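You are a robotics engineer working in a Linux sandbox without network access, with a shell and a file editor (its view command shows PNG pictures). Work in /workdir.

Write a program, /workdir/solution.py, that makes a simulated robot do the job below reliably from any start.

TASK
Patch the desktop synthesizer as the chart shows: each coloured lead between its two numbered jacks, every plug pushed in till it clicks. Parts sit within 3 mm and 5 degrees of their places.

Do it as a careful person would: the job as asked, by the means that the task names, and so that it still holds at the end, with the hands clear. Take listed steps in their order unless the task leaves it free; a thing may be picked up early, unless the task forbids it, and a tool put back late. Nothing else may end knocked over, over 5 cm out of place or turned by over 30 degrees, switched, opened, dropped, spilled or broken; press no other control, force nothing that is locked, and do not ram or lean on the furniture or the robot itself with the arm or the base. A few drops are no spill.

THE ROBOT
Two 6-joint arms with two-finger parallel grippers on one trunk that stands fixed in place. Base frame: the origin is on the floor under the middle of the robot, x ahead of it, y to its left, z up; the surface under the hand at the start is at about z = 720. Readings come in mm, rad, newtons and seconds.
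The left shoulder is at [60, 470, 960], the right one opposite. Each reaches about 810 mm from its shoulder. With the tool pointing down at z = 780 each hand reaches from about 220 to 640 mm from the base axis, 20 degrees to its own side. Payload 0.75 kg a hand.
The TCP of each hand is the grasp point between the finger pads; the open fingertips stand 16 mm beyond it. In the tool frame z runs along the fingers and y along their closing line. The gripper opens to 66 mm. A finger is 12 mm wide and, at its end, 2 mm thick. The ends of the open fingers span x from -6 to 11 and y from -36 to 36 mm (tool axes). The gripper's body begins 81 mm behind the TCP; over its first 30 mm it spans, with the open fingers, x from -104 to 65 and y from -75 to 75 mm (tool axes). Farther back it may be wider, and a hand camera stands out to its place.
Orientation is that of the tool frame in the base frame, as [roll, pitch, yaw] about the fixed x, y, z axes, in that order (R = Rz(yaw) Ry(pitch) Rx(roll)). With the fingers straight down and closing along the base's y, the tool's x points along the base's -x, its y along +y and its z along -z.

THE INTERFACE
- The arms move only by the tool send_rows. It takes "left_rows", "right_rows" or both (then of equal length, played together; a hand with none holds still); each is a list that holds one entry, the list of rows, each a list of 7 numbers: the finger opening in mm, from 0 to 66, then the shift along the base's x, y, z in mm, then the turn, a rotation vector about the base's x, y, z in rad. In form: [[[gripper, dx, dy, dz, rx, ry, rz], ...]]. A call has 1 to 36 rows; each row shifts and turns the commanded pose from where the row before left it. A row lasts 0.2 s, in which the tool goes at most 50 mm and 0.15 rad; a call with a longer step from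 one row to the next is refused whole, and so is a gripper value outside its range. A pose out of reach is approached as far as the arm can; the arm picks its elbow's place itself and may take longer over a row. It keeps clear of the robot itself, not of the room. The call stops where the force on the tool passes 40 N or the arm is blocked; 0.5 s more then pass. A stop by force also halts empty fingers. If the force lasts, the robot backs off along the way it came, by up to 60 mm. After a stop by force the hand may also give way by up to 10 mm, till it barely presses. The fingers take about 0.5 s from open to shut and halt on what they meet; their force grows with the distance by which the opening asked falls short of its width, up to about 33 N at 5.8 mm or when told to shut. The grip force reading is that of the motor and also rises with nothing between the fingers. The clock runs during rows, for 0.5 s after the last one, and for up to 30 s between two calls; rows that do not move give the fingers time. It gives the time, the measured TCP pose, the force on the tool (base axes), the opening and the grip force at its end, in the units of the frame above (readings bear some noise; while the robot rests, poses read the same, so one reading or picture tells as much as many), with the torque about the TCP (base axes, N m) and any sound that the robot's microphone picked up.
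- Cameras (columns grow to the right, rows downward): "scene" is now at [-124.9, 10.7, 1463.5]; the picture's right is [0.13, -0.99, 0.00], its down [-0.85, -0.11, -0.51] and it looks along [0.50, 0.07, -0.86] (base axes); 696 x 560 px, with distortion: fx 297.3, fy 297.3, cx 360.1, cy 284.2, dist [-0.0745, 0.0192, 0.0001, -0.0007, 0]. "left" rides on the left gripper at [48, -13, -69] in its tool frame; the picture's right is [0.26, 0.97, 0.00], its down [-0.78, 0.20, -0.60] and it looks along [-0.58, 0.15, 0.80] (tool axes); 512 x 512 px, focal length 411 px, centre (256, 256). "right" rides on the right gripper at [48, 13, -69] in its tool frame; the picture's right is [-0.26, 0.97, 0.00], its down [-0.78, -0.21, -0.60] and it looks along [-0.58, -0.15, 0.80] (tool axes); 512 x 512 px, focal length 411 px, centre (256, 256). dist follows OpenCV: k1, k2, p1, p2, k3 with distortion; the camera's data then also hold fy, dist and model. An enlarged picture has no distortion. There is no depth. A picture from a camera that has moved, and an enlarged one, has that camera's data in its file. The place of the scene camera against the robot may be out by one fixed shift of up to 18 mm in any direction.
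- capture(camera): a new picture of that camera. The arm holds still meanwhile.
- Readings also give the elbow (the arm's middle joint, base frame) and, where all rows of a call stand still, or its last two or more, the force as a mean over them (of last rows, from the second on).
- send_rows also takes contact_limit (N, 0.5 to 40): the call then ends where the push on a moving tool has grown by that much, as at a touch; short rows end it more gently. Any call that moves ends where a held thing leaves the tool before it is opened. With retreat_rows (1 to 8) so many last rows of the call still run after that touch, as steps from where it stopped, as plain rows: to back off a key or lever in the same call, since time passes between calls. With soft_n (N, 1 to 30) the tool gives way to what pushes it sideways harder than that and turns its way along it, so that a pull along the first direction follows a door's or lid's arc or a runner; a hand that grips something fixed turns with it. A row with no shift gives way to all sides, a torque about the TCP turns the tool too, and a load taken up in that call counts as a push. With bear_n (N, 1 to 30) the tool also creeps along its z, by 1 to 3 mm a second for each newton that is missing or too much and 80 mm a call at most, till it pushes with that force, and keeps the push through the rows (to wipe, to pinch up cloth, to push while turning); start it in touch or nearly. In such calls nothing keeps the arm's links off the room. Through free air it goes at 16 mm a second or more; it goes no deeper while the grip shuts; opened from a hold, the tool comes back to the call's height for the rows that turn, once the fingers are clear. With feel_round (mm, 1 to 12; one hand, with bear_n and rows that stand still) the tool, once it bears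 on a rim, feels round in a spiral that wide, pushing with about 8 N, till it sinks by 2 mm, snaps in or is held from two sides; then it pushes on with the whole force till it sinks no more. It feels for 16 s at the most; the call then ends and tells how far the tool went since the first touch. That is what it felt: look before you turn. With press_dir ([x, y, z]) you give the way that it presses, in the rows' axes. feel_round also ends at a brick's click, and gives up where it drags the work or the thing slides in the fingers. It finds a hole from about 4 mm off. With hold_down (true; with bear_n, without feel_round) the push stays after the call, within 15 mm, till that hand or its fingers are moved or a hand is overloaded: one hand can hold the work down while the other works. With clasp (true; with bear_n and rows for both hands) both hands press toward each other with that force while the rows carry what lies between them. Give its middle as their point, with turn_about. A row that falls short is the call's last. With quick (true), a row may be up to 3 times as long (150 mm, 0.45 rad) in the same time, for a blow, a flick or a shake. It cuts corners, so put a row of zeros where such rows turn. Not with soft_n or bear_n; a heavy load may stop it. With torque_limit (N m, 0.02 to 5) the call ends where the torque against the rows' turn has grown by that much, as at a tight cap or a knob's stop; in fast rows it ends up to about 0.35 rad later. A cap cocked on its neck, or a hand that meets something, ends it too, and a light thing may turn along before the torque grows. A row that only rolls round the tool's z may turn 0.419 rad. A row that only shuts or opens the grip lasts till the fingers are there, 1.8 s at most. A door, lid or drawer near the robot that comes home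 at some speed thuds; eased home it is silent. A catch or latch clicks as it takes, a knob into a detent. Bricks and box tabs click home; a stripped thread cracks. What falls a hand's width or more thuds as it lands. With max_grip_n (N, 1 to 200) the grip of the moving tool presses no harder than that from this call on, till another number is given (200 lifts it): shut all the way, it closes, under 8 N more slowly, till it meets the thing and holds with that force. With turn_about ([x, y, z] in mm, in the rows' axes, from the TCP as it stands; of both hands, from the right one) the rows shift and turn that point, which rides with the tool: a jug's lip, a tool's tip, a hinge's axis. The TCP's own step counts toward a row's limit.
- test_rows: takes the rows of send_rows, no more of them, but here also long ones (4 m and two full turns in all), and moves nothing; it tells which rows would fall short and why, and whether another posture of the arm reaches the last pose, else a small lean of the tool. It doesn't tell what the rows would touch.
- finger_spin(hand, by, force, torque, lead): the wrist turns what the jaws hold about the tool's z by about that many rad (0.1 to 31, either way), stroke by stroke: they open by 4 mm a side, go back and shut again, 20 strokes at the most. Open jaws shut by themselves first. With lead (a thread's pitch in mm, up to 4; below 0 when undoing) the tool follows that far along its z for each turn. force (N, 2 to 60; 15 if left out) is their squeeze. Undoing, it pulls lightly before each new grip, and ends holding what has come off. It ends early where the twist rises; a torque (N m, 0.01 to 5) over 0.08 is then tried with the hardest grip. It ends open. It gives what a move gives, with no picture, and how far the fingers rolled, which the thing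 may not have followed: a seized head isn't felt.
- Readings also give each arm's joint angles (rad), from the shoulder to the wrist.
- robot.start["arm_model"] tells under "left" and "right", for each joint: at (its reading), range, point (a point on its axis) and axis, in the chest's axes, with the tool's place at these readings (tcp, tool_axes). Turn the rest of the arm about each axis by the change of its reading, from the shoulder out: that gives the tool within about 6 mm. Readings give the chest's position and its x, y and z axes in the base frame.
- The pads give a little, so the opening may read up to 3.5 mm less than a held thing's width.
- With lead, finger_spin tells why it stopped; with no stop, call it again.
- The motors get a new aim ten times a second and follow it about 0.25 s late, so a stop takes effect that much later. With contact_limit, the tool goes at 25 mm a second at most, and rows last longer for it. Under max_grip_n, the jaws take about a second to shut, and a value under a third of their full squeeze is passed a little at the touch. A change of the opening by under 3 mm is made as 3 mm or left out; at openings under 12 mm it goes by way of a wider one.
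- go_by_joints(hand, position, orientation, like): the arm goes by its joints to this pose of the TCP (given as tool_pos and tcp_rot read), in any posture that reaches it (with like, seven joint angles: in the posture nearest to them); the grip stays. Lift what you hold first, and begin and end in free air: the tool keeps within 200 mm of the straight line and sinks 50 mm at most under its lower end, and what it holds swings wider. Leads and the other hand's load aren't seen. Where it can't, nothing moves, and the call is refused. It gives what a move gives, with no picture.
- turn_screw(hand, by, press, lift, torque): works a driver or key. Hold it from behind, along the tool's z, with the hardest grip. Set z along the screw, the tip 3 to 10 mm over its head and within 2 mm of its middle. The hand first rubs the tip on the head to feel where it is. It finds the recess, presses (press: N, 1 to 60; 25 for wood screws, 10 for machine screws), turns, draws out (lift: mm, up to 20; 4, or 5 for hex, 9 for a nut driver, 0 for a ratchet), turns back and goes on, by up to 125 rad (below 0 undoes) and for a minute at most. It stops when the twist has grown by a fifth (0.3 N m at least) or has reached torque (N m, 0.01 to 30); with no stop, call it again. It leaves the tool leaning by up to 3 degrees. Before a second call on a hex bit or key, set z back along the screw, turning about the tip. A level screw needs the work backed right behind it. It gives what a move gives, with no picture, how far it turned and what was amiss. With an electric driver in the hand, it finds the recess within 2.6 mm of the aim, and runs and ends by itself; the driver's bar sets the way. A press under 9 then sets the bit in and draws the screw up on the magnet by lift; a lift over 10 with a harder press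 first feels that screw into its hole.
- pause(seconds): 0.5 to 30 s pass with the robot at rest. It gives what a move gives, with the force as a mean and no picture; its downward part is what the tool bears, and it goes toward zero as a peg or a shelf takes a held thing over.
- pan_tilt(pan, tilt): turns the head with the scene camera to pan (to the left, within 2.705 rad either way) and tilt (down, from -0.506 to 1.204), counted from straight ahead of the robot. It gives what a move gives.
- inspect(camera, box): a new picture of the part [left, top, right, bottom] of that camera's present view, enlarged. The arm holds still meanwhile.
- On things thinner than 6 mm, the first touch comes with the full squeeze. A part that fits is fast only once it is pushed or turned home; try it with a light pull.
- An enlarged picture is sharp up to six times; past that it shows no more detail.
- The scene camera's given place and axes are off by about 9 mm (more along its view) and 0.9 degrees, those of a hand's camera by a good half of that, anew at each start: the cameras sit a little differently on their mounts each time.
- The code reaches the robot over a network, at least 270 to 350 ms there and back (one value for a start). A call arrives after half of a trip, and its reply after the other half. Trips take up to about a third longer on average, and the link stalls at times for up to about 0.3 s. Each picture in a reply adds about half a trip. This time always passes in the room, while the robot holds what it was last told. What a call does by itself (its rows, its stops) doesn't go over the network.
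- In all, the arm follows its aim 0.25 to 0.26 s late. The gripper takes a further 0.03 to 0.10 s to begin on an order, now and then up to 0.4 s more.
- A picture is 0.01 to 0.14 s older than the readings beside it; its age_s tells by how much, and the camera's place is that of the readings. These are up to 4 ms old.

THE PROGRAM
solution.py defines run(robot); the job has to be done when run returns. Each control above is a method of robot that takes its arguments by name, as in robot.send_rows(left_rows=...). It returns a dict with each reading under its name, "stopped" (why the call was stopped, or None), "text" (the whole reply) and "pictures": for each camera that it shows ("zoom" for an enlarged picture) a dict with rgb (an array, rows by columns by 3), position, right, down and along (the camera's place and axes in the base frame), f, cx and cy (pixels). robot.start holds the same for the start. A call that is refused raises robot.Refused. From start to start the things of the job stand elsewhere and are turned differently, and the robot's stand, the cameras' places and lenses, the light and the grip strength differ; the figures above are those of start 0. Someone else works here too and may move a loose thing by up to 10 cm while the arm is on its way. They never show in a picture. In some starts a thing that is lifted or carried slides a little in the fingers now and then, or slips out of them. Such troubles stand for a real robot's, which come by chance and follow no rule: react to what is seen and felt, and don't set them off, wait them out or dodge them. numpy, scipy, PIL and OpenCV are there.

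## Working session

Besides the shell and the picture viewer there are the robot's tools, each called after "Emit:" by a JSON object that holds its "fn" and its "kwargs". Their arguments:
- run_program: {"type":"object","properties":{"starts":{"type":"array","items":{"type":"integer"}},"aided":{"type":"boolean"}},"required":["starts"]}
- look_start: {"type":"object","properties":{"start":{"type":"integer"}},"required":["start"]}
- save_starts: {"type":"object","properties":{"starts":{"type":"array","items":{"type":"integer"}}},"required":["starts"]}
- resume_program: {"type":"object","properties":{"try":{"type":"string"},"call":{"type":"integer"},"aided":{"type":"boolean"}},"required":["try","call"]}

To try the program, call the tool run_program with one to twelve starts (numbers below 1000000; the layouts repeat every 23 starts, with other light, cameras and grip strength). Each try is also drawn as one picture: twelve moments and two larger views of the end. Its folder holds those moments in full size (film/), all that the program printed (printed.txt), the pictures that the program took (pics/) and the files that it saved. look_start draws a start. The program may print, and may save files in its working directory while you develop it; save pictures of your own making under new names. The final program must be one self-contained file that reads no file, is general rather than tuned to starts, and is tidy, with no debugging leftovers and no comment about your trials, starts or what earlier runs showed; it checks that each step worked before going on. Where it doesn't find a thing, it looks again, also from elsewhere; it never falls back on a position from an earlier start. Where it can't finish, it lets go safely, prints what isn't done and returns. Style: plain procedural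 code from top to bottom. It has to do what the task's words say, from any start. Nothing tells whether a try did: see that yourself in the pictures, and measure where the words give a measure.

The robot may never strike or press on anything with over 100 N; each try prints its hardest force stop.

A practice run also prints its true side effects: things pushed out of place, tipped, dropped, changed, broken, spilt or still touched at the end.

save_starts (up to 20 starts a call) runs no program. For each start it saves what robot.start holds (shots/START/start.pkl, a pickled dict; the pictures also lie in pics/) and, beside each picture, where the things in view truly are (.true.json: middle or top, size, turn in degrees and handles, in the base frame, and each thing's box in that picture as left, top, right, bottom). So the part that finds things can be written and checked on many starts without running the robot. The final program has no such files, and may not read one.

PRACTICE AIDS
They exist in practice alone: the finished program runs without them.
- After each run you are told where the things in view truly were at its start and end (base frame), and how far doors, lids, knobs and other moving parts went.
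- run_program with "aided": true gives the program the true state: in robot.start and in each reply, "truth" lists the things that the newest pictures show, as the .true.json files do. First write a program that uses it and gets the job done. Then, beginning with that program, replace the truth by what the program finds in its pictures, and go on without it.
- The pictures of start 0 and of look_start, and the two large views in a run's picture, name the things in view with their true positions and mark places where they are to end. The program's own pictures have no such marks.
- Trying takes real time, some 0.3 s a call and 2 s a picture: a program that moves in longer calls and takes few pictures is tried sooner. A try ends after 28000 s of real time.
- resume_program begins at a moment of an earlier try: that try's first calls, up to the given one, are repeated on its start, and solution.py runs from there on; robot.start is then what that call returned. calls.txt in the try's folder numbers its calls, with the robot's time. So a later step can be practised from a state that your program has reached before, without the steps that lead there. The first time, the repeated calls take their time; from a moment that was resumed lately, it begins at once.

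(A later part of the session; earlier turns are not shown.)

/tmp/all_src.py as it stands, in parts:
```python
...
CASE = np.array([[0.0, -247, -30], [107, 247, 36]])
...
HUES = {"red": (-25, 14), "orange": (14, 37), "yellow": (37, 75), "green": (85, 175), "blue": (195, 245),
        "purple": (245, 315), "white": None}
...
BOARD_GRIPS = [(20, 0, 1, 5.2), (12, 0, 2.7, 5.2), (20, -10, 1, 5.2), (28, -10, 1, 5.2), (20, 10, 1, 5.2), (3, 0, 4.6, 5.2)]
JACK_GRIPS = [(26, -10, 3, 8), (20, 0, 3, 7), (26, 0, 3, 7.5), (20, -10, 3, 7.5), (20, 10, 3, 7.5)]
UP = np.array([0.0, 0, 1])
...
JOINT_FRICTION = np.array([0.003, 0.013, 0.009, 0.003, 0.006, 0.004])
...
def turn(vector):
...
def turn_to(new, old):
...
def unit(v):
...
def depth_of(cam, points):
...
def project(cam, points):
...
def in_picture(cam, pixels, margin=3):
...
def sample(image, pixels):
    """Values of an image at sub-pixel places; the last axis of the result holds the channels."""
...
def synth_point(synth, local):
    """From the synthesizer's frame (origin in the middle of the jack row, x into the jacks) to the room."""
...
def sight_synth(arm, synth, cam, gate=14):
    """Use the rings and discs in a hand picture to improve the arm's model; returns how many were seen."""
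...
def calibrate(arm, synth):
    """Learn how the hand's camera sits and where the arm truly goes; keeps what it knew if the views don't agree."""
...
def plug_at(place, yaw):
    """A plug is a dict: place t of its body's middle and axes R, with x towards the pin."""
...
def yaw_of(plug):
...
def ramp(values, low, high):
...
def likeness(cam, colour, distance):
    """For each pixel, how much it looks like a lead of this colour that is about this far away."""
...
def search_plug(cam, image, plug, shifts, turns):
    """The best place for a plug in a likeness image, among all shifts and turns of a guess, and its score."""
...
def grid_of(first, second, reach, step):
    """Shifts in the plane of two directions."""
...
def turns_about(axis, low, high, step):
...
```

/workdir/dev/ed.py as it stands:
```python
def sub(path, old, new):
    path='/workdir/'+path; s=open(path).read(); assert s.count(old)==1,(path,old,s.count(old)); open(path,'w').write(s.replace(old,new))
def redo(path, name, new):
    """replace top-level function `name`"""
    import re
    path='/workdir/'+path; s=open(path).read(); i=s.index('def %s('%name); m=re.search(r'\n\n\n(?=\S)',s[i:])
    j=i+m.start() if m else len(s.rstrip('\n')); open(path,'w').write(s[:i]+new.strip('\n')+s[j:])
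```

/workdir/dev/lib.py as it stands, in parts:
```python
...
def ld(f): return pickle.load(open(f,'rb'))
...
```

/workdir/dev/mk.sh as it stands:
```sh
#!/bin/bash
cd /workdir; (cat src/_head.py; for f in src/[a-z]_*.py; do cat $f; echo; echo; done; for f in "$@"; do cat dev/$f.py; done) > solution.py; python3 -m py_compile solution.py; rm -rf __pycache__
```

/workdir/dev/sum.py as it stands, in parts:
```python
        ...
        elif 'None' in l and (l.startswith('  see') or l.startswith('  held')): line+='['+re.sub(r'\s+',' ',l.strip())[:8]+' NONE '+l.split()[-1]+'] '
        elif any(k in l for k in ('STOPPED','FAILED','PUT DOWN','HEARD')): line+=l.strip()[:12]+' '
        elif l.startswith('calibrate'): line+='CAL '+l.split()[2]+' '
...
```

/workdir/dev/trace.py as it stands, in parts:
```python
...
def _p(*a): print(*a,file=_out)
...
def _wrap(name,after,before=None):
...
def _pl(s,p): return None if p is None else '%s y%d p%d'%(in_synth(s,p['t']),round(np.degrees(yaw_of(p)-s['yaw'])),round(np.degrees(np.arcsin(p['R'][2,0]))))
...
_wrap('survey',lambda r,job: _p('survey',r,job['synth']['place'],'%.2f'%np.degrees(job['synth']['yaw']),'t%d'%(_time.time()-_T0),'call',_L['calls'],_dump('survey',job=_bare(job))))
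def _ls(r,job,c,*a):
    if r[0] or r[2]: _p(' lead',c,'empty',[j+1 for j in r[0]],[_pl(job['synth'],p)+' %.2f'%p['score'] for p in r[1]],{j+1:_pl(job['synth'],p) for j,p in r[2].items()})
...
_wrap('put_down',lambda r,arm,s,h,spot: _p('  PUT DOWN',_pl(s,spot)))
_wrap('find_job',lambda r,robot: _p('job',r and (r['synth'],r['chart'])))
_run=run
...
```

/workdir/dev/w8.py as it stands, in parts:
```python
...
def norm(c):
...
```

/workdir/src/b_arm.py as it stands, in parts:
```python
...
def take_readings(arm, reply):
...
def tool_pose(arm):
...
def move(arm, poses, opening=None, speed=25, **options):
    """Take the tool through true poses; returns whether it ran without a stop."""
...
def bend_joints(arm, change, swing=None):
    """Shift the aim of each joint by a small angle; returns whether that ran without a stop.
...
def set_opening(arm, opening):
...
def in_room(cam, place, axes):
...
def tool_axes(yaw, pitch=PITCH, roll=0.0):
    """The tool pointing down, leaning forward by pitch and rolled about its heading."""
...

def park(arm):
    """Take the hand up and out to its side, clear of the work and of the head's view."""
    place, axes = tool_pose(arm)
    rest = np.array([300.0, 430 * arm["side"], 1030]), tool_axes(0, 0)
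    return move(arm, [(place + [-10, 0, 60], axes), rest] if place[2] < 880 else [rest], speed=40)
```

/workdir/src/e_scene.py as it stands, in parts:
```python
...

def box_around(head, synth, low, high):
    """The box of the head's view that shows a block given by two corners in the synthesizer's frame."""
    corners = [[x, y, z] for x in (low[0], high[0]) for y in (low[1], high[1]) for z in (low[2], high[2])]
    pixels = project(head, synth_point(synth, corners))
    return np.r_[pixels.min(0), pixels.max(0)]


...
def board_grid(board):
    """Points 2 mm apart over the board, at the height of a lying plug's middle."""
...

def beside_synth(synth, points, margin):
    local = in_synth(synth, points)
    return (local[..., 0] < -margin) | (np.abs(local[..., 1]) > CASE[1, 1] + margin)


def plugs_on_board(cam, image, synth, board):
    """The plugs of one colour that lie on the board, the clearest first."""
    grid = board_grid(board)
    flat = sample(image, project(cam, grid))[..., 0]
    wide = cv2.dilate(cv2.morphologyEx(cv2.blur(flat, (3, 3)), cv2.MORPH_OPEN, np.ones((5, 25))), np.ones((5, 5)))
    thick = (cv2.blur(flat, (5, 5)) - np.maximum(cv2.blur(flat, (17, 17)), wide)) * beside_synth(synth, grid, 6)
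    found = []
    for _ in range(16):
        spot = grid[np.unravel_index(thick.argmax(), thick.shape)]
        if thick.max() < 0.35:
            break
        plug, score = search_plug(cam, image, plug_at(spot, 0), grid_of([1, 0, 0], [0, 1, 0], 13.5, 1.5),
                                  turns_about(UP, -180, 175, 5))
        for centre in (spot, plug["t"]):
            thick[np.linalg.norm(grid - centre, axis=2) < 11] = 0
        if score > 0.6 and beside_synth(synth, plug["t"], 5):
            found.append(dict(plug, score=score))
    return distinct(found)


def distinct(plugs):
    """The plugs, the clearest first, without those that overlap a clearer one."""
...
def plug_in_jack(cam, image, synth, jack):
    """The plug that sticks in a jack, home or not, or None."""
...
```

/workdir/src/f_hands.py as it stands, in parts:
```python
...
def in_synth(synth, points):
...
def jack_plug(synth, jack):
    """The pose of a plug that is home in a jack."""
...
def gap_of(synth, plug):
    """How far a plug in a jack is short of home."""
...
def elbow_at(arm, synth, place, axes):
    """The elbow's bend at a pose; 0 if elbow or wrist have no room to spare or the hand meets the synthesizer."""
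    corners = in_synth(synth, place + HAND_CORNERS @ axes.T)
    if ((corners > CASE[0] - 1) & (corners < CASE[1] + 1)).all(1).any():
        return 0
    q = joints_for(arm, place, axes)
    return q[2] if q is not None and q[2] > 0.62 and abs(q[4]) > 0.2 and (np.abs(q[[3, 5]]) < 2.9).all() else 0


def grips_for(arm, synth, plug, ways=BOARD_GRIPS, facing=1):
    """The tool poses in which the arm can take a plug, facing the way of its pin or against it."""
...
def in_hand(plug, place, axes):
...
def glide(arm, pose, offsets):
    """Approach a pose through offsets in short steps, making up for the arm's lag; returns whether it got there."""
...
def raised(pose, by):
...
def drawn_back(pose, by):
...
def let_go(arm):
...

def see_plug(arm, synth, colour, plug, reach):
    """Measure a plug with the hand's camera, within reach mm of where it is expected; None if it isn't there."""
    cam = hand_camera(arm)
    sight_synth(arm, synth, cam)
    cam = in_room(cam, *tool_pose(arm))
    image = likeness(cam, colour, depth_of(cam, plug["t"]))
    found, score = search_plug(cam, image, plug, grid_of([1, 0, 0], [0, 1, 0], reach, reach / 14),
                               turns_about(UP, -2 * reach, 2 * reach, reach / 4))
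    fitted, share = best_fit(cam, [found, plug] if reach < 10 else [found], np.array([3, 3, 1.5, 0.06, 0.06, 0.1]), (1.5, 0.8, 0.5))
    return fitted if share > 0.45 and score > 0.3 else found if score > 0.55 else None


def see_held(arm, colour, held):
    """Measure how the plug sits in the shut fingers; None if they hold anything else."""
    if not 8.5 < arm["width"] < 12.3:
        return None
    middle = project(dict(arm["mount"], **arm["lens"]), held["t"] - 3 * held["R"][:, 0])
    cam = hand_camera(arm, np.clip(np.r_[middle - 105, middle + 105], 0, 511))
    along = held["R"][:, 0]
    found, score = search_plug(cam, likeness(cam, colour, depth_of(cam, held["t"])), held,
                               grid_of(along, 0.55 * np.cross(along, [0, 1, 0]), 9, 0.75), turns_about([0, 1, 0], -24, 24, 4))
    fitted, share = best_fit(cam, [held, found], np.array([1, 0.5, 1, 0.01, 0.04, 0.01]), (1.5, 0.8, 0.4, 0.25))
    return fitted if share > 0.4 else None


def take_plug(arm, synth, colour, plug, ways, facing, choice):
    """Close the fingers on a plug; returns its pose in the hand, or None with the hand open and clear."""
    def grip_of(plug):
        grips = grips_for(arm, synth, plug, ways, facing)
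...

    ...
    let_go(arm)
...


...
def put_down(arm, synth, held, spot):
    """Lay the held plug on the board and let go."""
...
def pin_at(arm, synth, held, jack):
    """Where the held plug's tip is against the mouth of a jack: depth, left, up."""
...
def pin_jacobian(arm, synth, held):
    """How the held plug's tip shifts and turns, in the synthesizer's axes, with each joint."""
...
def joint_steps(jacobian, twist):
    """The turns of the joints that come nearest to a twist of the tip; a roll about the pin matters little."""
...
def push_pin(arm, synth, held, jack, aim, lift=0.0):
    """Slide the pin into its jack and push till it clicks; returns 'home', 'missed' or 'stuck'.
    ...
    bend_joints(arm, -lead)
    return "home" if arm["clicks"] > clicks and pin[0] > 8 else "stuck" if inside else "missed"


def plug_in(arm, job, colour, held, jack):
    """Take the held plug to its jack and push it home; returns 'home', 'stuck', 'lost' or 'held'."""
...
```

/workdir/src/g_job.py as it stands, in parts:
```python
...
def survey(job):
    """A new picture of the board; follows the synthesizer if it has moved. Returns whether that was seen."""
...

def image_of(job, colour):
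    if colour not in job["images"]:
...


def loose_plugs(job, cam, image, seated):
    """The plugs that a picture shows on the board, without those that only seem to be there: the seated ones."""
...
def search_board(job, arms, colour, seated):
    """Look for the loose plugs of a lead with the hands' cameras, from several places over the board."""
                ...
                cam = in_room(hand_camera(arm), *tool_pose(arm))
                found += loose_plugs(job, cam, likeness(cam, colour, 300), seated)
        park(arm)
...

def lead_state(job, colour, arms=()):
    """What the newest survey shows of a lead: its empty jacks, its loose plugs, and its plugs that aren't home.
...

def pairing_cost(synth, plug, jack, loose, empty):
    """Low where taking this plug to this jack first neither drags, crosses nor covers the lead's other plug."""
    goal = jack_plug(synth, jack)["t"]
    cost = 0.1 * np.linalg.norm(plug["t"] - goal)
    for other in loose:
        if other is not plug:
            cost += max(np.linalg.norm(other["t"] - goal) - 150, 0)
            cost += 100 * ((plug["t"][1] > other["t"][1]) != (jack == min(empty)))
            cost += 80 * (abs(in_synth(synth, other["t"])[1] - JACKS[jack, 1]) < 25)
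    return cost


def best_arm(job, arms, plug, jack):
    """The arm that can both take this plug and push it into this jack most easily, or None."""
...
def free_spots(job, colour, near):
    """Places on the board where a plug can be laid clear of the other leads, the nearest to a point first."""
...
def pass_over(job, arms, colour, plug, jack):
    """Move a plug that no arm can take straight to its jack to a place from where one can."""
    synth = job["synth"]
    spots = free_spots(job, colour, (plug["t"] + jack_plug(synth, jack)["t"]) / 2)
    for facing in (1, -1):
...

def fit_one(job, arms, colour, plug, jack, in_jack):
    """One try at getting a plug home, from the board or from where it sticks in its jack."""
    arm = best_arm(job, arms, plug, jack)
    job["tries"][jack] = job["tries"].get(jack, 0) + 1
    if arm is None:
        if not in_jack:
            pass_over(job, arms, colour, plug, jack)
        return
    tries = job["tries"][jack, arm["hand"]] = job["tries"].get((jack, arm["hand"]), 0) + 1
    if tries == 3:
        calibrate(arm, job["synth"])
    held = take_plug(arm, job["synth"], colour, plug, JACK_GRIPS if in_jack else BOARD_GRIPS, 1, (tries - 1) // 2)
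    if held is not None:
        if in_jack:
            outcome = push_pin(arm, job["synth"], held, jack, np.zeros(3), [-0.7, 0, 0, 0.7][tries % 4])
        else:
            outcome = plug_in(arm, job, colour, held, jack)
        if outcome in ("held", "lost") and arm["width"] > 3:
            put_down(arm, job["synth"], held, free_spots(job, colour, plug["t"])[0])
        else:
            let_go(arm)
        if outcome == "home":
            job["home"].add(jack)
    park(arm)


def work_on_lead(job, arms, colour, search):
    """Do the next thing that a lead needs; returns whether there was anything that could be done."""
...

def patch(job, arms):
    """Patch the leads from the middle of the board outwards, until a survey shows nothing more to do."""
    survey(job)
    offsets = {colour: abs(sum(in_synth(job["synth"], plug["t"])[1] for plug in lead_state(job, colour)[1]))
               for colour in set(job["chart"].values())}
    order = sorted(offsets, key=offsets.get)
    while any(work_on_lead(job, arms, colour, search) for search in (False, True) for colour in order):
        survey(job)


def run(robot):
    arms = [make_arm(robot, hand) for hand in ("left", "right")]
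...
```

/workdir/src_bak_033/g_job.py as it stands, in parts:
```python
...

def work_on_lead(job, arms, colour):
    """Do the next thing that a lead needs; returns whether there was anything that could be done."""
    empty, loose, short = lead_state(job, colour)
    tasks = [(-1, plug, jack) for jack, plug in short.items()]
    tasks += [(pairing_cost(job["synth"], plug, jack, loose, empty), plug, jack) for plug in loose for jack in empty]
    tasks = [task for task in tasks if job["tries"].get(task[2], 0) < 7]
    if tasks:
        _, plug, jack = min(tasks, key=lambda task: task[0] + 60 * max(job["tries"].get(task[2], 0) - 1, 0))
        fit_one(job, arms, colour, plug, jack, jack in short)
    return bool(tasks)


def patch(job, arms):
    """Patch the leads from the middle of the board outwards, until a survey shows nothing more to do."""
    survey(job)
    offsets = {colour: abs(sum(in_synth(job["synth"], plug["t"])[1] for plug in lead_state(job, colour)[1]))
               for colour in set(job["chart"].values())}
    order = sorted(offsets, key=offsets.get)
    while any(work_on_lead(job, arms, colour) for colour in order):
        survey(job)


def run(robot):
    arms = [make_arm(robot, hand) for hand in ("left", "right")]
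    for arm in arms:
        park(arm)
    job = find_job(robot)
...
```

```bash
cd /workdir && cat > /tmp/e2.py <<'EOF'
exec(open('/workdir/dev/ed.py').read())
# ---- park
redo('src/b_arm.py','park','''def park(arm):
    """Take the hand up and out to its side, clear of the work and of the head's view, and unwind its wrist."""
    place, axes = tool_pose(arm)
    rest, down = np.array([300.0, 430 * arm["side"], 1030]), tool_axes(0, 0)
    way = [(place + [-10, 0, 60], axes)] if place[2] < 880 else []
    if move(arm, way + [(rest, down)], speed=40) and abs(arm["q"][3]) < 1.5:
        return
    for pose in [(tool_pose(arm)[0] + 70 * UP, axes), (rest, axes)]:
        move(arm, [pose], speed=30)
    if tool_pose(arm)[0][2] > 950:
        robot, hand = arm["robot"], arm["hand"]
        take_readings(arm, robot.go_by_joints(hand=hand, position=rest.tolist(), orientation=[np.pi, 0, np.pi],
                                              like=list(robot.start[hand + "_joint angles"])))
        arm["slack"] = np.r_[rest - arm["read"][0], turn_to(down, arm["read"][1])]
''')
sub('src/f_hands.py','''q[2] > 0.62 and abs(q[4]) > 0.2 and (np.abs(q[[3, 5]]) < 2.9).all() else 0''','''q[2] > 0.62 and abs(q[3]) < 1.45 and q[4] > 0.2 and abs(q[5]) < 2.9 else 0''')
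# ---- board search
redo('src/e_scene.py','plugs_on_board','''def plugs_on_board(cam, image, synth, board):
    """The plugs of one colour that lie on the board, the clearest first, each with its way to the camera."""
    grid, image = board_grid(board), image.copy()
    case = project(cam, synth_point(synth, corners_of(CASE[0] + [8, 0, 0], CASE[1])))
    cv2.fillConvexPoly(image, cv2.convexHull(np.clip(case, -9999, 9999).astype(np.int32)), 0)
    flat = sample(image, project(cam, grid))[..., 0] * in_picture(cam, project(cam, grid))
    wide = cv2.dilate(cv2.morphologyEx(cv2.blur(flat, (3, 3)), cv2.MORPH_OPEN, np.ones((5, 25))), np.ones((5, 5)))
    thick = cv2.blur(flat, (5, 5)) - np.maximum(cv2.blur(flat, (17, 17)), wide)
    found = []
    for _ in range(16):
        spot = grid[np.unravel_index(thick.argmax(), thick.shape)]
        if thick.max() < 0.35:
            break
        plug, score = search_plug(cam, image, plug_at(spot, 0), grid_of([1, 0, 0], [0, 1, 0], 13.5, 1.5),
                                  turns_about(UP, -180, 175, 5))
        for centre in (spot, plug["t"]):
            thick[np.linalg.norm(grid - centre, axis=2) < 11] = 0
        if score > 0.6:
            found.append(dict(plug, score=score, ray=(cam["t"] - plug["t"]) / (cam["t"] - plug["t"])[2]))
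    return distinct(found)
''')
s=open('src/e_scene.py').read(); i=s.index('def beside_synth'); j=s.index('def plugs_on_board'); open('src/e_scene.py','w').write(s[:i]+s[j:])
redo('src/e_scene.py','box_around','''def corners_of(low, high):
    return [[x, y, z] for x in (low[0], high[0]) for y in (low[1], high[1]) for z in (low[2], high[2])]


def box_around(head, synth, low, high):
    """The box of the head's view that shows a block given by two corners in the synthesizer's frame."""
    pixels = project(head, synth_point(synth, corners_of(low, high)))
    return np.r_[pixels.min(0), pixels.max(0)]
''')
redo('src/g_job.py','image_of','''def board_likeness(cam, colour, distance):
    """Likeness in a distant view, where the shaded flank of a white plug is lost against the board."""
    image = likeness(cam, colour, distance)
    return ramp(cv2.GaussianBlur(image, (0, 0), 1.1 * cam["f"] / distance), 0.1, 0.4) if colour == "white" else image


def image_of(job, colour):
    if colour not in job["images"]:
        job["images"][colour] = board_likeness(job["cam"], colour, depth_of(job["cam"], job["synth"]["place"]))
    return job["images"][colour]
''')
sub('src/g_job.py','likeness(cam, colour, 300)','board_likeness(cam, colour, 300)')
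# ---- hands
redo('src/f_hands.py','see_plug','''def see_plug(arm, synth, colour, plug, reach):
    """Measure a plug with the hand's camera, within reach mm of where it is expected; None if it isn't there.

    A plug that was seen from afar may be propped on a lead, so it is also sought higher up along that line of sight.
    """
    cam = hand_camera(arm)
    sight_synth(arm, synth, cam)
    cam = in_room(cam, *tool_pose(arm))
    image, seen = likeness(cam, colour, depth_of(cam, plug["t"])), []
    for rise in np.outer([0, 9, 18, 27, 36], plug["ray"]) if "ray" in plug else [0]:
        found, score = search_plug(cam, image, dict(plug, t=plug["t"] + rise), grid_of([1, 0, 0], [0, 1, 0], reach, reach / 14),
                                   turns_about(UP, -2 * reach, 2 * reach, reach / 4))
        if score > 0.3:
            fitted, share = best_fit(cam, [found, plug] if reach < 10 else [found], np.array([3, 3, 1.5, 0.06, 0.06, 0.1]),
                                     (1.5, 0.8, 0.5))
            if share > 0.45 or score > 0.62:
                seen.append((share + score, fitted if share > 0.45 else found))
            if share > 0.55 and score > 0.75:
                break
    if not seen:
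        return None
    best = max(seen, key=lambda entry: entry[0])[1]
    return {"t": best["t"], "R": best["R"]}
''')
redo('src/f_hands.py','take_plug','''def near_plug(arm, synth, colour, plug, ways, facing=1, choice=0):
    """Bring the open hand close over a plug, looking on the way; returns the plug as seen and its grip, or None."""
    def grip_of(plug):
        grips = grips_for(arm, synth, plug, ways, facing)
        return grips[choice % len(grips)] if grips else None

    grip = grip_of(plug)
    for height, opening, reach in ((62, 44, 13), (20, 24, 5)):
        view = grip and drawn_back(grip, height)
        if not (view and move(arm, [raised(view, 70), view] if height > 50 else [view], opening, speed=height * 0.55)):
            return None
        plug = see_plug(arm, synth, colour, plug, reach)
        if plug is None:
            return None
        grip = grip_of(plug) or grip
    return plug, grip


def take_plug(arm, synth, colour, plug, ways, facing, choice):
    """Close the fingers on a plug; returns its pose in the hand, or None with the hand open and clear."""
    near = near_plug(arm, synth, colour, plug, ways, facing, choice)
    if near is None:
        return None
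    plug, grip = near
    if glide(arm, grip, np.outer([20, 13, 7.5, 4, 1.5, 0], -grip[1][:, 2])):
        held = in_hand(plug, *tool_pose(arm))
        set_opening(arm, 0)
        along = held["R"][:, 0]
        held = see_held(arm, colour, {"t": held["t"] * [1, 0, 1], "R": turn(np.cross(along, unit(along * [1, 0, 1]))) @ held["R"]})
        if held is not None:
            return held
    let_go(arm)
    return None
''')
sub('src/f_hands.py','''    return "home" if arm["clicks"] > clicks and pin[0] > 8 else "stuck" if inside else "missed"
''','''    depth = pin_at(arm, synth, held, jack)[0]
    return "home" if arm["clicks"] > clicks and depth > 8 else "stuck" if inside and depth > 2 else "missed"


def pull_pin(arm, synth, held, jack):
    """Draw a plug that won't click straight out of its jack; returns 'held', or 'stuck' if it doesn't come."""
    for _ in range(16):
        if pin_at(arm, synth, held, jack)[0] < -12:
            return "held"
        back = joint_steps(pin_jacobian(arm, synth, held), -3.5 * np.eye(6)[0])
        if not bend_joints(arm, back, 1.5 * JOINT_FRICTION * np.sign(back)):
            break
    move(arm, [tool_pose(arm)])
    return "stuck"
''')
# ---- job
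redo('src/g_job.py','lead_state','''def lead_state(job, arms, colour):
    """What is left to do for a lead: its empty jacks, its loose plugs, and the plugs that stick short of home.

    Loose plugs that the newest survey doesn't show are sought with the hands' cameras.
    """
    cam, synth, image = job["cam"], job["synth"], image_of(job, colour)
    seen = {jack: plug_in_jack(cam, image, synth, jack) for jack, wanted in job["chart"].items() if wanted == colour}
    empty = [jack for jack, plug in seen.items() if plug is None and jack not in job["home"]]
    loose = loose_plugs(job, cam, image, seen.values()) if empty else []
    if arms and len(loose) < len(empty) and count_try(job, colour) <= 4:
        loose = distinct(loose + search_board(job, arms, colour, seen.values()))
    return empty, loose[:len(empty)], {jack: plug for jack, plug in seen.items() if plug and jack not in job["home"]}
''')
sub('src/g_job.py','def board_likeness','''def count_try(job, what):
    job["tries"][what] = job["tries"].get(what, 0) + 1
    return job["tries"][what]


def board_likeness''')
redo('src/g_job.py','pairing_cost','''def pairing_cost(synth, plug, jack, loose, empty):
    """Low where taking this plug to this jack first keeps a lead's two ends from crossing, which would twist it."""
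    goal = jack_plug(synth, jack)["t"]
    cost = 0.1 * np.linalg.norm(plug["t"] - goal)
    for other in loose:
        if other is not plug:
            start, between, end = in_synth(synth, np.array([plug["t"], other["t"], goal]))[:, 1]
            cost += 200 * ((start > between) != (jack == min(empty))) + 200 * ((start > between) != (end > between))
            cost += 80 * (abs(between - end) < 25)
    return cost
''')
redo('src/g_job.py','fit_one','''def fit_one(job, arms, colour, plug, jack, in_jack):
    """One try at getting a plug home, from the board or from where it sticks in its jack."""
    arm, attempt = best_arm(job, arms, plug, jack), count_try(job, jack)
    if arm is None:
        if not in_jack:
            pass_over(job, arms, colour, plug, jack)
        return
    tries = count_try(job, (jack, arm["hand"]))
    if tries == 4:
        calibrate(arm, job["synth"])
    held = take_plug(arm, job["synth"], colour, plug, JACK_GRIPS if in_jack else BOARD_GRIPS, 1, (tries - 1) // 2)
    if held is not None:
        if not in_jack:
            outcome = plug_in(arm, job, colour, held, jack)
        elif count_try(job, (jack, "stuck")) % 3 == 0:
            outcome = pull_pin(arm, job["synth"], held, jack)
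        else:
            outcome = push_pin(arm, job["synth"], held, jack, np.zeros(3), [0.6, -0.6, 0][attempt % 3])
        if outcome not in ("home", "stuck") and arm["width"] > 3:
            put_down(arm, job["synth"], held, free_spots(job, colour, plug["t"])[0])
        else:
            let_go(arm)
        if outcome == "home":
            job["home"].add(jack)
    park(arm)
''')
redo('src/g_job.py','work_on_lead','''def work_on_lead(job, arms, colour):
    """Do the next thing that a lead needs; returns whether there was anything that could be done."""
    empty, loose, short = lead_state(job, arms, colour)
    tasks = [(-1, plug, jack) for jack, plug in short.items() if np.linalg.norm(job["crept"]) < 36]
    tasks += [(pairing_cost(job["synth"], plug, jack, loose, empty), plug, jack) for plug in loose for jack in empty]
    tasks = [task for task in tasks if job["tries"].get(task[2], 0) < 12]
    if tasks:
        _, plug, jack = min(tasks, key=lambda task: task[0] + 100 * max(job["tries"].get(task[2], 0) - 2, 0))
        fit_one(job, arms, colour, plug, jack, jack in short)
    return bool(tasks)


def any_come_out(job, arms):
    """Check that the plugs that clicked are still home; a hand looks at those that the survey leaves in doubt."""
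    synth, home = job["synth"], set(job["home"])
    for jack in sorted(home):
        colour, seat = job["chart"][jack], jack_plug(synth, jack)
        plug = plug_in_jack(job["cam"], image_of(job, colour), synth, jack)
        arm = best_arm(job, arms, seat, jack) if plug is None or gap_of(synth, plug) > 3.5 else None
        if arm is not None:
            near = near_plug(arm, synth, colour, seat, JACK_GRIPS) or near_plug(arm, synth, colour, seat, JACK_GRIPS, choice=1)
            park(arm)
            if near is None or gap_of(synth, near[0]) > 3.5:
                job["home"].discard(jack)
    return job["home"] != home
''')
redo('src/g_job.py','patch','''def patch(job, arms):
    """Patch the leads from the middle of the board outwards, until a survey shows nothing more to do."""
    def offset(colour):
        loose = lead_state(job, [], colour)[1]
        return abs(np.mean([in_synth(job["synth"], plug["t"])[1] for plug in loose])) if loose else 0

    survey(job)
    order = sorted(HUES, key=offset)
    while any(work_on_lead(job, arms, colour) for colour in order) or any_come_out(job, arms):
        survey(job)
''')
sub('dev/trace.py','def _ls(r,job,c,*a):','def _ls(r,job,arms,c):')
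sub('dev/trace.py',"_wrap('find_job'","""_wrap('pull_pin',lambda r,arm,*a: _p('  PULLED',r))
_wrap('any_come_out',lambda r,job,arms: _p('== CHECK',r,sorted(job['home'])))
_wrap('search_board',lambda r,job,arms,c,s: _p('  SEARCHED',c,[_pl(job['synth'],p)+' %.2f'%p['score'] for p in r]))
_wrap('park',lambda r,arm: abs(arm['q'][3])<0.3 or _p('  PARK FAILED',arm['q']))
_wrap('pass_over',lambda r,*a: _p('  PASSED'))
_wrap('find_job'""")
sub('dev/sum.py',"'PUT DOWN','HEARD'","'PUT DOWN','HEARD','PULLED','SEARCHED','PASSED'")
EOF
python3 /tmp/e2.py && dev/mk.sh trace && cat > /tmp/a3.py <<'EOF'
exec(open('/workdir/dev/lib.py').read())
import io
# offline: elevated plug
for n in (79,81,88):
    d=ld(glob.glob('runs/034_start243/%03d_*.pkl'%n)[0]); j=ld('runs/034_start243/078_survey.pkl')['job']; j['images']={}
    plug=lead_state(j,[],'blue')[1][0]
    hand_camera=lambda arm:d['cam']; sight_synth=lambda *a:0
    _bf=best_fit
    def best_fit(*a):
        r=_bf(*a); print('   fit',in_synth(d['synth'],a[1][0]['t']),'->',in_synth(d['synth'],r[0]['t']),'%.2f'%r[1]); return r
    r=see_plug(d['arm'],d['synth'],'blue',plug,13); print(n,r and (r['t'],in_synth(d['synth'],r['t']),np.degrees(yaw_of(r)),np.degrees(np.arcsin(r['R'][2,0])))); best_fit=_bf
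for r in sorted(glob.glob('runs/03[34]_start*')):
    j=ld(sorted(glob.glob(r+'/*survey.pkl'))[0])['job']; j['images']={}; line=r[5:]
    for c in HUES:
        e,l,s=lead_state(j,[],c); t=min([(pairing_cost(j['synth'],p,k,l,e),in_synth(j['synth'],p['t'])[1],k+1) for p in l for k in e]); line+=' %s %d:%.0f>%d'%(c,len(l),t[1],t[2])
    print(line)
EOF
python3 /tmp/a3.py
```

```text
   fit [-63.23 147.38 -24.  ] -> [-63.46 145.38 -26.01] 0.18
   fit [-72.   164.75 -15.  ] -> [-71.52 152.12  -4.03] 0.69
79 (array([446.71, -15.55, 774.95]), array([-71.52, 152.12,  -4.03]), np.float64(96.61056853457303), np.float64(-3.95724464496777))
   fit [-64.25 155.7  -24.  ] -> [-64.18 154.01 -22.07] 0.16
   fit [-72.67 166.41 -15.  ] -> [-71.64 152.56  -3.06] 0.68
   fit [-72.85 160.27  -6.  ] -> [-71.75 152.65  -2.47] 0.79
81 (array([446.48, -15.03, 776.51]), array([-71.75, 152.65,  -2.47]), np.float64(96.46638573523617), np.float64(-0.548087598540192))
   fit [-66.99 151.45 -24.  ] -> [-68.37 146.85 -25.39] 0.14
   fit [-73.36 161.02 -15.  ] -> [-73.4  161.49 -13.68] 0.15
   fit [-78.13 155.89  -6.  ] -> [-78.05 154.12  -4.49] 0.77
88 (array([440.2 , -13.49, 774.49]), array([-78.05, 154.12,  -4.49]), np.float64(98.17857653250888), np.float64(8.778359848965062))
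033_start209 red 2:152>3 orange 2:-32>13 yellow 2:328>2 green 2:-88>7 blue 2:208>9 purple 2:-328>11 white 2:-210>14
033_start214 red 2:152>3 orange 2:-32>13 yellow 2:328>2 green 2:-88>7 blue 2:208>9 purple 2:-329>11 white 2:-210>14
033_start216 red 2:152>3 orange 2:-32>13 yellow 2:328>2 green 2:-88>7 blue 2:208>9 purple 2:-328>11 white 2:-208>14
033_start227 red 2:152>3 orange 2:-32>13 yellow 2:328>2 green 2:-88>7 blue 2:208>9 purple 2:-328>11 white 2:-210>14
034_start230 red 2:152>3 orange 2:-32>13 yellow 2:328>2 green 2:-88>7 blue 2:208>9 purple 2:-328>11 white 2:-209>14
034_start231 red 2:152>3 orange 2:-32>13 yellow 2:328>2 green 2:-88>7 blue 2:208>9 purple 2:-328>11 white 2:-208>14
034_start233 red 2:152>3 orange 2:-32>13 yellow 2:328>2 green 2:-88>7 blue 2:208>9 purple 2:-329>11 white 2:-210>14
034_start237 red 2:152>3 orange 2:-32>13 yellow 2:328>2 green 2:-88>7 blue 2:208>9 purple 2:-329>11 white 2:-209>14
034_start239 red 2:152>3 orange 2:-32>13 yellow 2:328>2 green 2:-88>7 blue 2:208>9 purple 2:-329>11 white 2:-210>14
034_start243 red 2:152>3 orange 2:-32>13 yellow 2:328>2 green 2:-88>7 blue 2:208>9 purple 2:-329>11 white 2:-210>14
```

```bash
cd /workdir && cat > /tmp/e3.py <<'EOF'
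exec(open('/workdir/dev/ed.py').read())
redo('src/g_job.py','free_spots','''def free_spots(job, colour, plug, near):
    """Places to lay a plug, clear of the other leads and on its side of its mate; the nearest to a point first."""
    synth, grid = job["synth"], board_grid(job["board"])
    others = np.max([image_of(job, name) for name in set(HUES) - {colour}], 0)
    clutter = cv2.blur(sample(others, project(job["cam"], grid))[..., 0], (19, 31))[25:-20:5, 15:-15:5]
    grid = grid[25:-20:5, 15:-15:5]
    cost = 1500 * clutter + 0.3 * np.linalg.norm(grid - near, axis=2) + 1e6 * (in_synth(synth, grid)[..., 0] > -70)
    for mate in lead_state(job, [], colour)[1]:
        if np.linalg.norm(mate["t"] - plug["t"]) > 10:
            cost += 100 * ((grid[..., 1] - mate["t"][1]) * np.sign(plug["t"][1] - mate["t"][1]) < 35)
    return [plug_at(grid.reshape(-1, 3)[k], synth["yaw"]) for k in np.argsort(cost, None)[:400] if cost.flat[k] < 1e6]
''')
sub('src/g_job.py','free_spots(job, colour, (plug','free_spots(job, colour, plug, (plug')
sub('src/g_job.py','free_spots(job, colour, plug["t"])[0]','free_spots(job, colour, plug, (plug["t"] + jack_plug(job["synth"], jack)["t"]) / 2)[0]')
sub('src/g_job.py','free_spots(job, colour, plug, (plug["t"] + jack_plug(job["synth"], jack)["t"]) / 2)[0]','free_spots(job, colour, plug, jack)[0]')
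sub('src/g_job.py','free_spots(job, colour, plug, (plug["t"] + jack_plug(synth, jack)["t"]) / 2)','free_spots(job, colour, plug, jack)')
sub('src/g_job.py','''def free_spots(job, colour, plug, near):
    """Places to lay a plug, clear of the other leads and on its side of its mate; the nearest to a point first."""
    synth, grid = job["synth"], board_grid(job["board"])
''','''def free_spots(job, colour, plug, jack):
    """Places to lay a plug on the way to its jack, clear of the other leads and of its mate; the best first."""
    synth, grid = job["synth"], board_grid(job["board"])
    near = (plug["t"] + jack_plug(synth, jack)["t"]) / 2
''')
EOF
python3 /tmp/e3.py && dev/mk.sh trace
```

```text
(no output)
```

Emit:
{"fn": "run_program", "kwargs": {"starts": [239,243,230], "aided": true}}

```text
start 239: the program ran to its end; ended at 1281 s after 660 calls; force stops 0; side effects: none; picture: runs/035_start239/film.png
truly, at the start (base frame, mm): yellow synth plug middle [454.0, 322.0, 754.0], turned -90.0 degrees; yellow synth plug middle [454.0, 258.0, 754.0], turned -90.0 degrees; red synth plug middle [454.0, 82.0, 754.0], turned -90.0 degrees; red synth plug middle [454.0, 18.0, 754.0], turned -90.0 degrees; blue synth plug middle [454.0, 202.0, 754.0], turned -90.0 degrees; blue synth plug middle [454.0, 138.0, 754.0], turned -90.0 degrees; green synth plug middle [454.0, -158.0, 754.0], turned -90.0 degrees; green synth plug middle [454.0, -222.0, 754.0], turned -90.0 degrees; orange synth plug middle [454.0, -38.0, 754.0], turned -90.0 degrees; orange synth plug middle [454.0, -102.0, 754.0], turned -90.0 degrees; purple synth plug middle [454.0, -398.0, 754.0], turned -90.0 degrees; purple synth plug middle [454.0, -462.0, 754.0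], turned -90.0 degrees; white synth plug middle [454.0, -278.0, 754.0], turned -90.0 degrees; white synth plug middle [454.0, -342.0, 754.0], turned -90.0 degrees; blue synth lead middle [369.0, 170.0, 751.0]; red synth lead middle [369.0, 50.0, 751.0]
truly, at the end (base frame, mm): yellow synth plug middle [520.0, 142.0, 778.0], turned -91.0 degrees; yellow synth plug middle [520.0, 114.0, 778.0], turned -91.0 degrees; red synth plug middle [520.0, 86.0, 778.0], turned -91.0 degrees; red synth plug middle [517.0, 2.0, 778.0], turned -91.0 degrees; blue synth plug middle [519.0, 30.0, 778.0], turned -91.0 degrees; blue synth plug middle [517.0, -82.0, 778.0], turned -91.0 degrees; green synth plug middle [517.0, -26.0, 778.0], turned -90.0 degrees; green synth plug middle [515.0, -166.0, 778.0], turned -91.0 degrees; orange synth plug middle [516.0, -110.0, 778.0], turned -91.0 degrees; orange synth plug middle [514.0, -194.0, 778.0], turned -91.0 degrees; purple synth plug middle [517.0, -138.0, 778.0], turned -91.0 degrees; purple synth plug middle [514.0, -250.0, 778.0], turned -90.0 degrees; white synth plug middle [515.0, -222.0, 778.0], turned -91.0 degrees; white synth plug middle [513.0, -278.0, 778.0], turned -91.0 degrees; white synth lead middle [431.0, -248.0, 766.0]; teal band t-shirt middle [399.0, 631.0, 751.0], its own corners (two of the hem, then the upper outer ends) [[401.0, 563.0, 722.0], [396.0, 622.0, 721.0], [497.0, 664.0, 721.0], [325.0, 577.0, 721.0]], the middle of its top edge [409.0, 732.0, 722.0], 21% lying open
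All leads are patched and every plug has clicked home.

start 243: the program ran to its end; ended at 1157 s after 613 calls; force stops 0; side effects: none; picture: runs/035_start243/film.png
truly, at the start (base frame, mm): yellow synth plug middle [454.0, 222.0, 754.0], turned -90.0 degrees; yellow synth plug middle [454.0, 158.0, 754.0], turned -90.0 degrees; red synth plug middle [454.0, -18.0, 754.0], turned -90.0 degrees; red synth plug middle [454.0, -82.0, 754.0], turned -90.0 degrees; blue synth plug middle [454.0, 102.0, 754.0], turned -90.0 degrees; blue synth plug middle [454.0, 38.0, 754.0], turned -90.0 degrees; green synth plug middle [454.0, -258.0, 754.0], turned -90.0 degrees; green synth plug middle [454.0, -322.0, 754.0], turned -90.0 degrees; orange synth plug middle [454.0, -138.0, 754.0], turned -90.0 degrees; orange synth plug middle [454.0, -202.0, 754.0], turned -90.0 degrees; purple synth plug middle [454.0, -498.0, 754.0], turned -90.0 degrees; purple synth plug middle [454.0, -562.0, 754.0], turned -90.0 degrees; white synth plug middle [454.0, -378.0, 754.0], turned -90.0 degrees; white synth plug middle [454.0, -442.0, 754.0], turned -90.0 degrees; green synth lead middle [370.0, -290.0, 751.0]; white synth lead middle [370.0, -410.0, 751.0]
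truly, at the end (base frame, mm): yellow synth plug middle [513.0, 40.0, 778.0], turned -90.0 degrees; yellow synth plug middle [512.0, 12.0, 778.0], turned -90.0 degrees; red synth plug middle [513.0, -16.0, 778.0], turned -90.0 degrees; red synth plug middle [513.0, -100.0, 778.0], turned -90.0 degrees; blue synth plug middle [513.0, -72.0, 778.0], turned -90.0 degrees; blue synth plug middle [512.0, -184.0, 778.0], turned -90.0 degrees; green synth plug middle [512.0, -128.0, 778.0], turned -89.0 degrees; green synth plug middle [513.0, -268.0, 778.0], turned -90.0 degrees; orange synth plug middle [512.0, -212.0, 778.0], turned -90.0 degrees; orange synth plug middle [513.0, -296.0, 778.0], turned -90.0 degrees; purple synth plug middle [513.0, -240.0, 778.0], turned -90.0 degrees; purple synth plug middle [512.0, -352.0, 778.0], turned -89.0 degrees; white synth plug middle [514.0, -324.0, 778.0], turned -90.0 degrees; white synth plug middle [514.0, -380.0, 778.0], turned -90.0 degrees; white synth lead middle [430.0, -351.0, 766.0]; purple synth lead middle [431.0, -295.0, 770.0]
All leads are patched and every plug has clicked home.

start 230: the program ran to its end; ended at 1281 s after 652 calls; force stops 0; side effects: none; picture: runs/035_start230/film.png
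truly, at the start (base frame, mm): yellow synth plug middle [354.0, 422.0, 754.0], turned -90.0 degrees; yellow synth plug middle [354.0, 358.0, 754.0], turned -90.0 degrees; red synth plug middle [354.0, 182.0, 754.0], turned -90.0 degrees; red synth plug middle [354.0, 118.0, 754.0], turned -90.0 degrees; blue synth plug middle [354.0, 302.0, 754.0], turned -90.0 degrees; blue synth plug middle [354.0, 238.0, 754.0], turned -90.0 degrees; green synth plug middle [354.0, -58.0, 754.0], turned -90.0 degrees; green synth plug middle [354.0, -122.0, 754.0], turned -90.0 degrees; orange synth plug middle [354.0, 62.0, 754.0], turned -90.0 degrees; orange synth plug middle [354.0, -2.0, 754.0], turned -90.0 degrees; purple synth plug middle [354.0, -298.0, 754.0], turned -90.0 degrees; purple synth plug middle [354.0, -362.0, 754.0], turned -90.0 degrees; white synth plug middle [354.0, -178.0, 754.0], turned -90.0 degrees; white synth plug middle [354.0, -242.0, 754.0], turned -90.0 degrees; green synth lead middle [270.0, -90.0, 751.0]; desktop synthesizer middle [475.0, 30.0, 781.0], turned -90.0 degrees
truly, at the end (base frame, mm): yellow synth plug middle [414.0, 240.0, 778.0], turned -91.0 degrees; yellow synth plug middle [414.0, 212.0, 778.0], turned -90.0 degrees; red synth plug middle [414.0, 184.0, 778.0], turned -90.0 degrees; red synth plug middle [414.0, 100.0, 778.0], turned -90.0 degrees; blue synth plug middle [415.0, 128.0, 778.0], turned -90.0 degrees; blue synth plug middle [415.0, 16.0, 778.0], turned -90.0 degrees; green synth plug middle [414.0, 72.0, 778.0], turned -90.0 degrees; green synth plug middle [414.0, -68.0, 778.0], turned -91.0 degrees; orange synth plug middle [415.0, -12.0, 778.0], turned -91.0 degrees; orange synth plug middle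 [414.0, -96.0, 778.0], turned -90.0 degrees; purple synth plug middle [415.0, -40.0, 778.0], turned -90.0 degrees; purple synth plug middle [413.0, -152.0, 778.0], turned -90.0 degrees; white synth plug middle [414.0, -124.0, 778.0], turned -90.0 degrees; white synth plug middle [413.0, -180.0, 778.0], turned -90.0 degrees; yellow synth lead middle [331.0, 226.0, 765.0]; blue lead plug middle [470.0, 547.0, 727.0], turned -178.0 degrees
All leads are patched and every plug has clicked home.
```

```bash
cd /workdir && python3 dev/sum.py runs/035_start* | cut -c1-200; for r in 230 239 243; do ls runs/035_start$r/*survey.pkl | tail -1; done; grep -h "^== \(blue 5\|purple 15\|yellow 1\)" runs/035_start*/trace.txt
```

```text
##### runs/035_start230
CAL True CAL True 
orange 13 B R <home e1.62 n17 f15 F17 [13.8 -0.2 -0.3]> 
orange 10 B L <home e1.05 n17 f19 F21 [14.3 -0.3 0.7]> 
green 7 B L <home e1.51 n14 f12 F17 [13. 0. 0.4]> 
green 12 B R <home e1.50 n12 f10 F18 [13.4 0.6 0.4]> 
red 3 B L <home e1.94 n15 f14 F15 [13.6 0.2 0.2]> 
red 6 B L STOPPED stop <stuck e1.61 n19 f23 F21 [12. 0.6 0.3]> 
red 6 J L <home e1.79 n10 f18 F16 [13.8 0.4 1. ]> 
blue 9 B L <home e1.23 n13 f11 F19 [14.1 0.1 0.1]> 
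blue 5 B L <home e1.83 n12 f9 F14 [14.5 0. 0.2]> 
white 14 B R <home e1.73 n14 f11 F14 [13.1 0.5 0.2]> 
white 16 B R <home e1.93 n14 f11 F15 [12. 0.3 0.5]> 
purple 11 B R <home e1.34 n14 f10 F18 [14.2 0.2 0.1]> 
purple 15 B R <home e1.83 n14 f12 F15 [12.6 0.2 0.5]> 
yellow 2 B L <home e1.95 n13 f12 F12 [13. 0.3 0.1]> 
yellow 1 B L <home e2.10 n18 f17 F20 [15.1 0.2 0.3]> 
CHECK False 
survey True [427.6  32.  773.1] 0.32 t3383 call 652 #114
##### runs/035_start239
CAL True CAL True 
orange 13 B R <home e1.65 n15 f14 F15 [13.1 0.3 -0. ]> 
orange 10 B R <home e1.37 n15 f10 F14 [14.6 -1. 0.6]> 
red 3 B L <home e1.15 n14 f15 F26 [14.5 0.3 0.1]> 
red 6 B R <home e1.12 n17 f19 F24 [13.5 0.5 1.2]> 
green 7 B R <home e1.10 n16 f15 F29 [13.2 0.4 0.9]> 
green 12 B R <home e1.57 n14 f11 F17 [14.5 0.3 1.1]> 
blue 9 B L PUT DOWN [-7 PASSED 
blue 9 B R <home e1.26 n14 f15 F18 [13.7 -0.1 0.7]> 
blue 5 B L <home e1.14 n18 f18 F25 [14.6 0.2 0.7]> 
white 14 B R <home e1.73 n16 f18 F16 [14.8 0.9 1. ]> 
white 16 B R <home e1.86 n15 f12 F12 [13.9 0.8 0.7]> 
yellow 2 B L <home e1.26 n13 f13 F18 [13.2 -0. 0.4]> 
yellow 1 B L <stuck e1.42 n17 f18 F18 [19.1 1.9 2.3]> 
yellow 1 J L <home e1.55 n7 f12 F16 [12.3 -0.1 0.4]> 
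purple 11 B R <home e1.43 n17 f17 F22 [14.9 0.6 1.1]> 
purple 15 B R <home e1.81 n11 f5 F12 [14.7 0.6 0.1]> 
CHECK False 
survey True [516.3 -80.5 774. ] -1.33 t3396 call 660 #118
##### runs/035_start243
CAL True CAL True 
orange 13 B R <home e1.85 n15 f13 F17 [13.8 -0.2 0.3]> 
orange 10 B R <home e1.63 n11 f3 F14 [13.3 -0.3 0. ]> 
red 3 B R <home e1.12 n15 f13 F23 [14.3 0.3 0. ]> 
red 6 B R <home e1.26 n12 f8 F18 [14.8 -0.3 0.2]> 
green 7 B R <home e1.35 n14 f10 F17 [13.4 0.1 0.1]> 
green 12 B R <home e1.79 n14 f11 F17 [14.3 -0.2 -0. ]> 
blue 9 B R <home e1.55 n15 f12 F14 [13.4 0. 0.4]> 
blue 5 B R <home e1.26 n11 f4 F19 [15.9 -1. 0.5]> 
white 14 B R <home e1.90 n13 f7 F13 [14.6 -0.1 0.1]> 
white 16 B R <home e1.97 n15 f13 F15 [14.3 -0.6 0.2]> 
yellow 2 B L <home e1.11 n15 f13 F17 [13.1 0.2 -0.1]> 
yellow 1 B L <missed e1.12 n4 f7 F18 [ 0.5 -0.2 -0.3]> <home e1.11 n14 f15 F23 [13.2 1.4 1.1]> 
purple 11 B R <home e1.70 n17 f18 F19 [14.6 -0.1 0.7]> 
purple 15 B R <home e1.96 n14 f12 F14 [13.7 -0.5 0.6]> 
CHECK False 
survey True [ 517.7 -168.4  779. ] -0.65 t3115 call 613 #112
runs/035_start230/114_survey.pkl
runs/035_start239/118_survey.pkl
runs/035_start243/112_survey.pkl
== blue 5 in_jack False [-77.5 192.8 -24. ] y72 p0
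== purple 15 in_jack False [ -79.6 -276.5  -24. ] y-65 p0
== yellow 1 in_jack False [-63.7 374.1 -24. ] y70 p0
== blue 5 in_jack False [-82.8 194.1 -24. ] y73 p0
== yellow 1 in_jack False [-62.5 381.1 -24. ] y70 p0
== yellow 1 in_jack True [-14.1 210.    0. ] y-3 p0
== purple 15 in_jack False [ -80.3 -276.8  -24. ] y-64 p0
== blue 5 in_jack False [-75.4 200.5 -24. ] y78 p0
== yellow 1 in_jack False [-61.6 381.9 -24. ] y73 p0
== purple 15 in_jack False [ -80.3 -275.1  -24. ] y-64 p0
```

View /workdir/runs/035_start239/film.png

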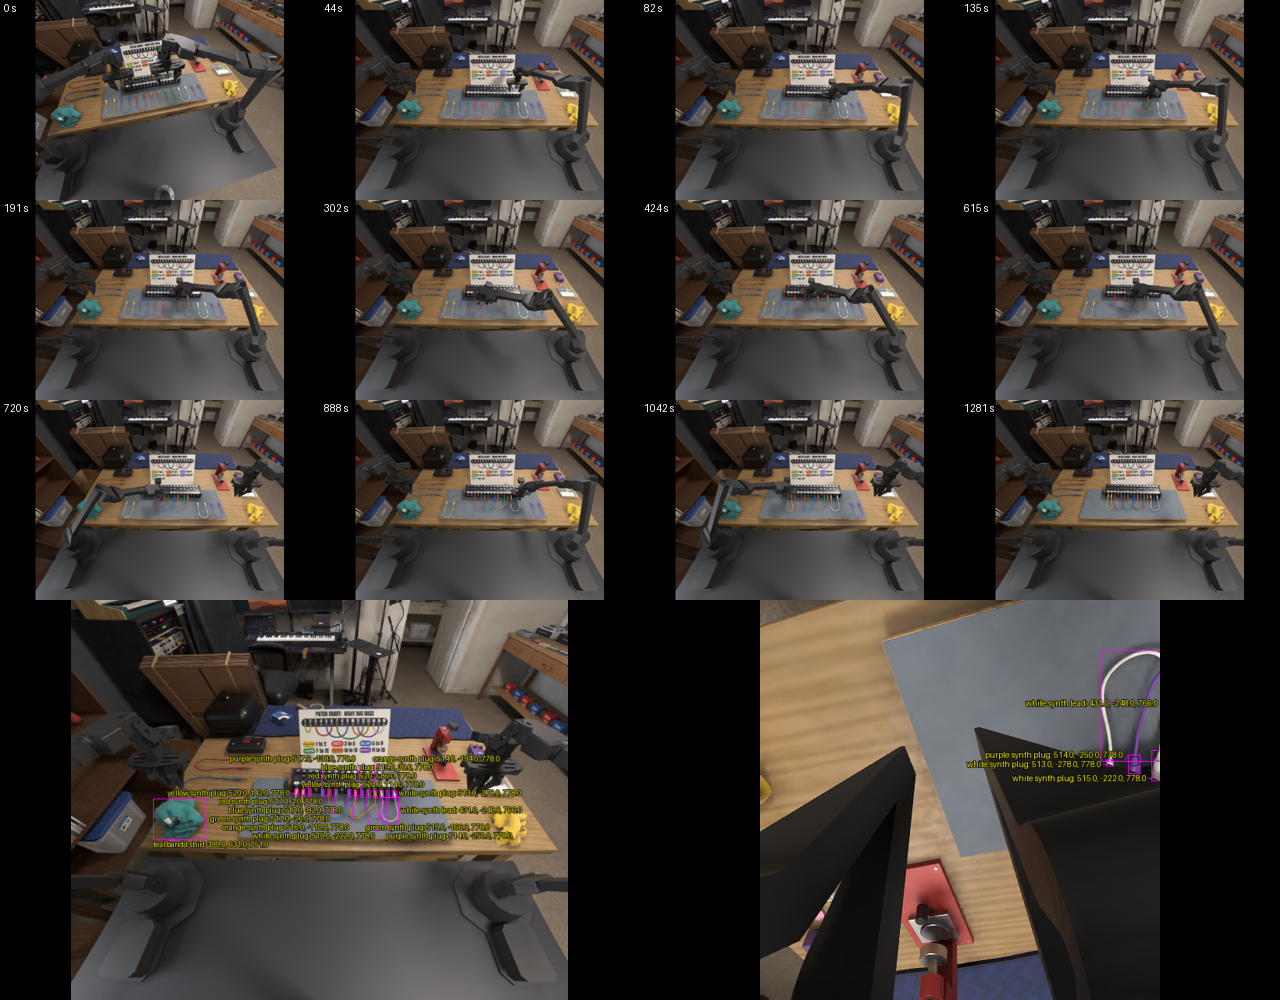

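```bash
cd /workdir && cp -r src src_bak_035 && cat > dev/rec.py <<'EOF'


_R={'hide':{'red','purple'},'short':2,'doubt':1}
_lp=loose_plugs
def loose_plugs(job,cam,image,seated):
    c=[k for k,v in job['images'].items() if v is image]
    return [] if c and c[0] in _R['hide'] and _R.get('go') and not any(job['chart'][j]==c[0] for j in job['home']) else _lp(job,cam,image,seated)
_pp=push_pin
def push_pin(arm,synth,held,jack,aim,lift=0.0):
    global pin_at
    if not _R['short']: return _pp(arm,synth,held,jack,aim,lift)
    _R['short']-=1; real=pin_at
    def fake(*a):
        p=real(*a); return p+[9*(p[0]>7.8),0,0]
    pin_at=fake
    try: return _pp(arm,synth,held,jack,aim,lift)
    finally: pin_at=real
_ac=any_come_out
def any_come_out(job,arms):
    global plug_in_jack
    real=plug_in_jack; plug_in_jack=lambda *a: None
    try: return _ac(job,arms) if _R['doubt'] else False
    finally: plug_in_jack=real; _R['doubt']=0
def patch(job,arms):
    arm=arms[0]; robot=arm['robot']; _p('park before',arm['read'][0],arm['slack']*[1,1,1,57,57,57])
    r=robot.go_by_joints(hand='left',position=[400.,240.,900.],orientation=[float(v) for v in Rotation.from_matrix(tool_axes(0,0.5)).as_euler('xyz')],like=[0.76,0.19,0,2.15,2.38,-0.49,-1.72])
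    take_readings(arm,r); arm['slack']=np.zeros(6); _p('flipped',arm['q'],arm['read'][0],r['text'][:200])
    park(arm); _p('park after',arm['q'],arm['read'][0],arm['slack']*[1,1,1,57,57,57])
    move(arm,[(np.array([350.,300,950]),tool_axes(0,0))]); park(arm); _p('park again',arm['read'][0],arm['slack']*[1,1,1,57,57,57])
    survey(job); _R['go']=1; job['tries'][2,'stuck']=1
    while any(work_on_lead(job, arms, colour) for colour in ('red','purple')) or any_come_out(job, arms):
        survey(job)
EOF
dev/mk.sh trace rec
```

```text
(no output)
```

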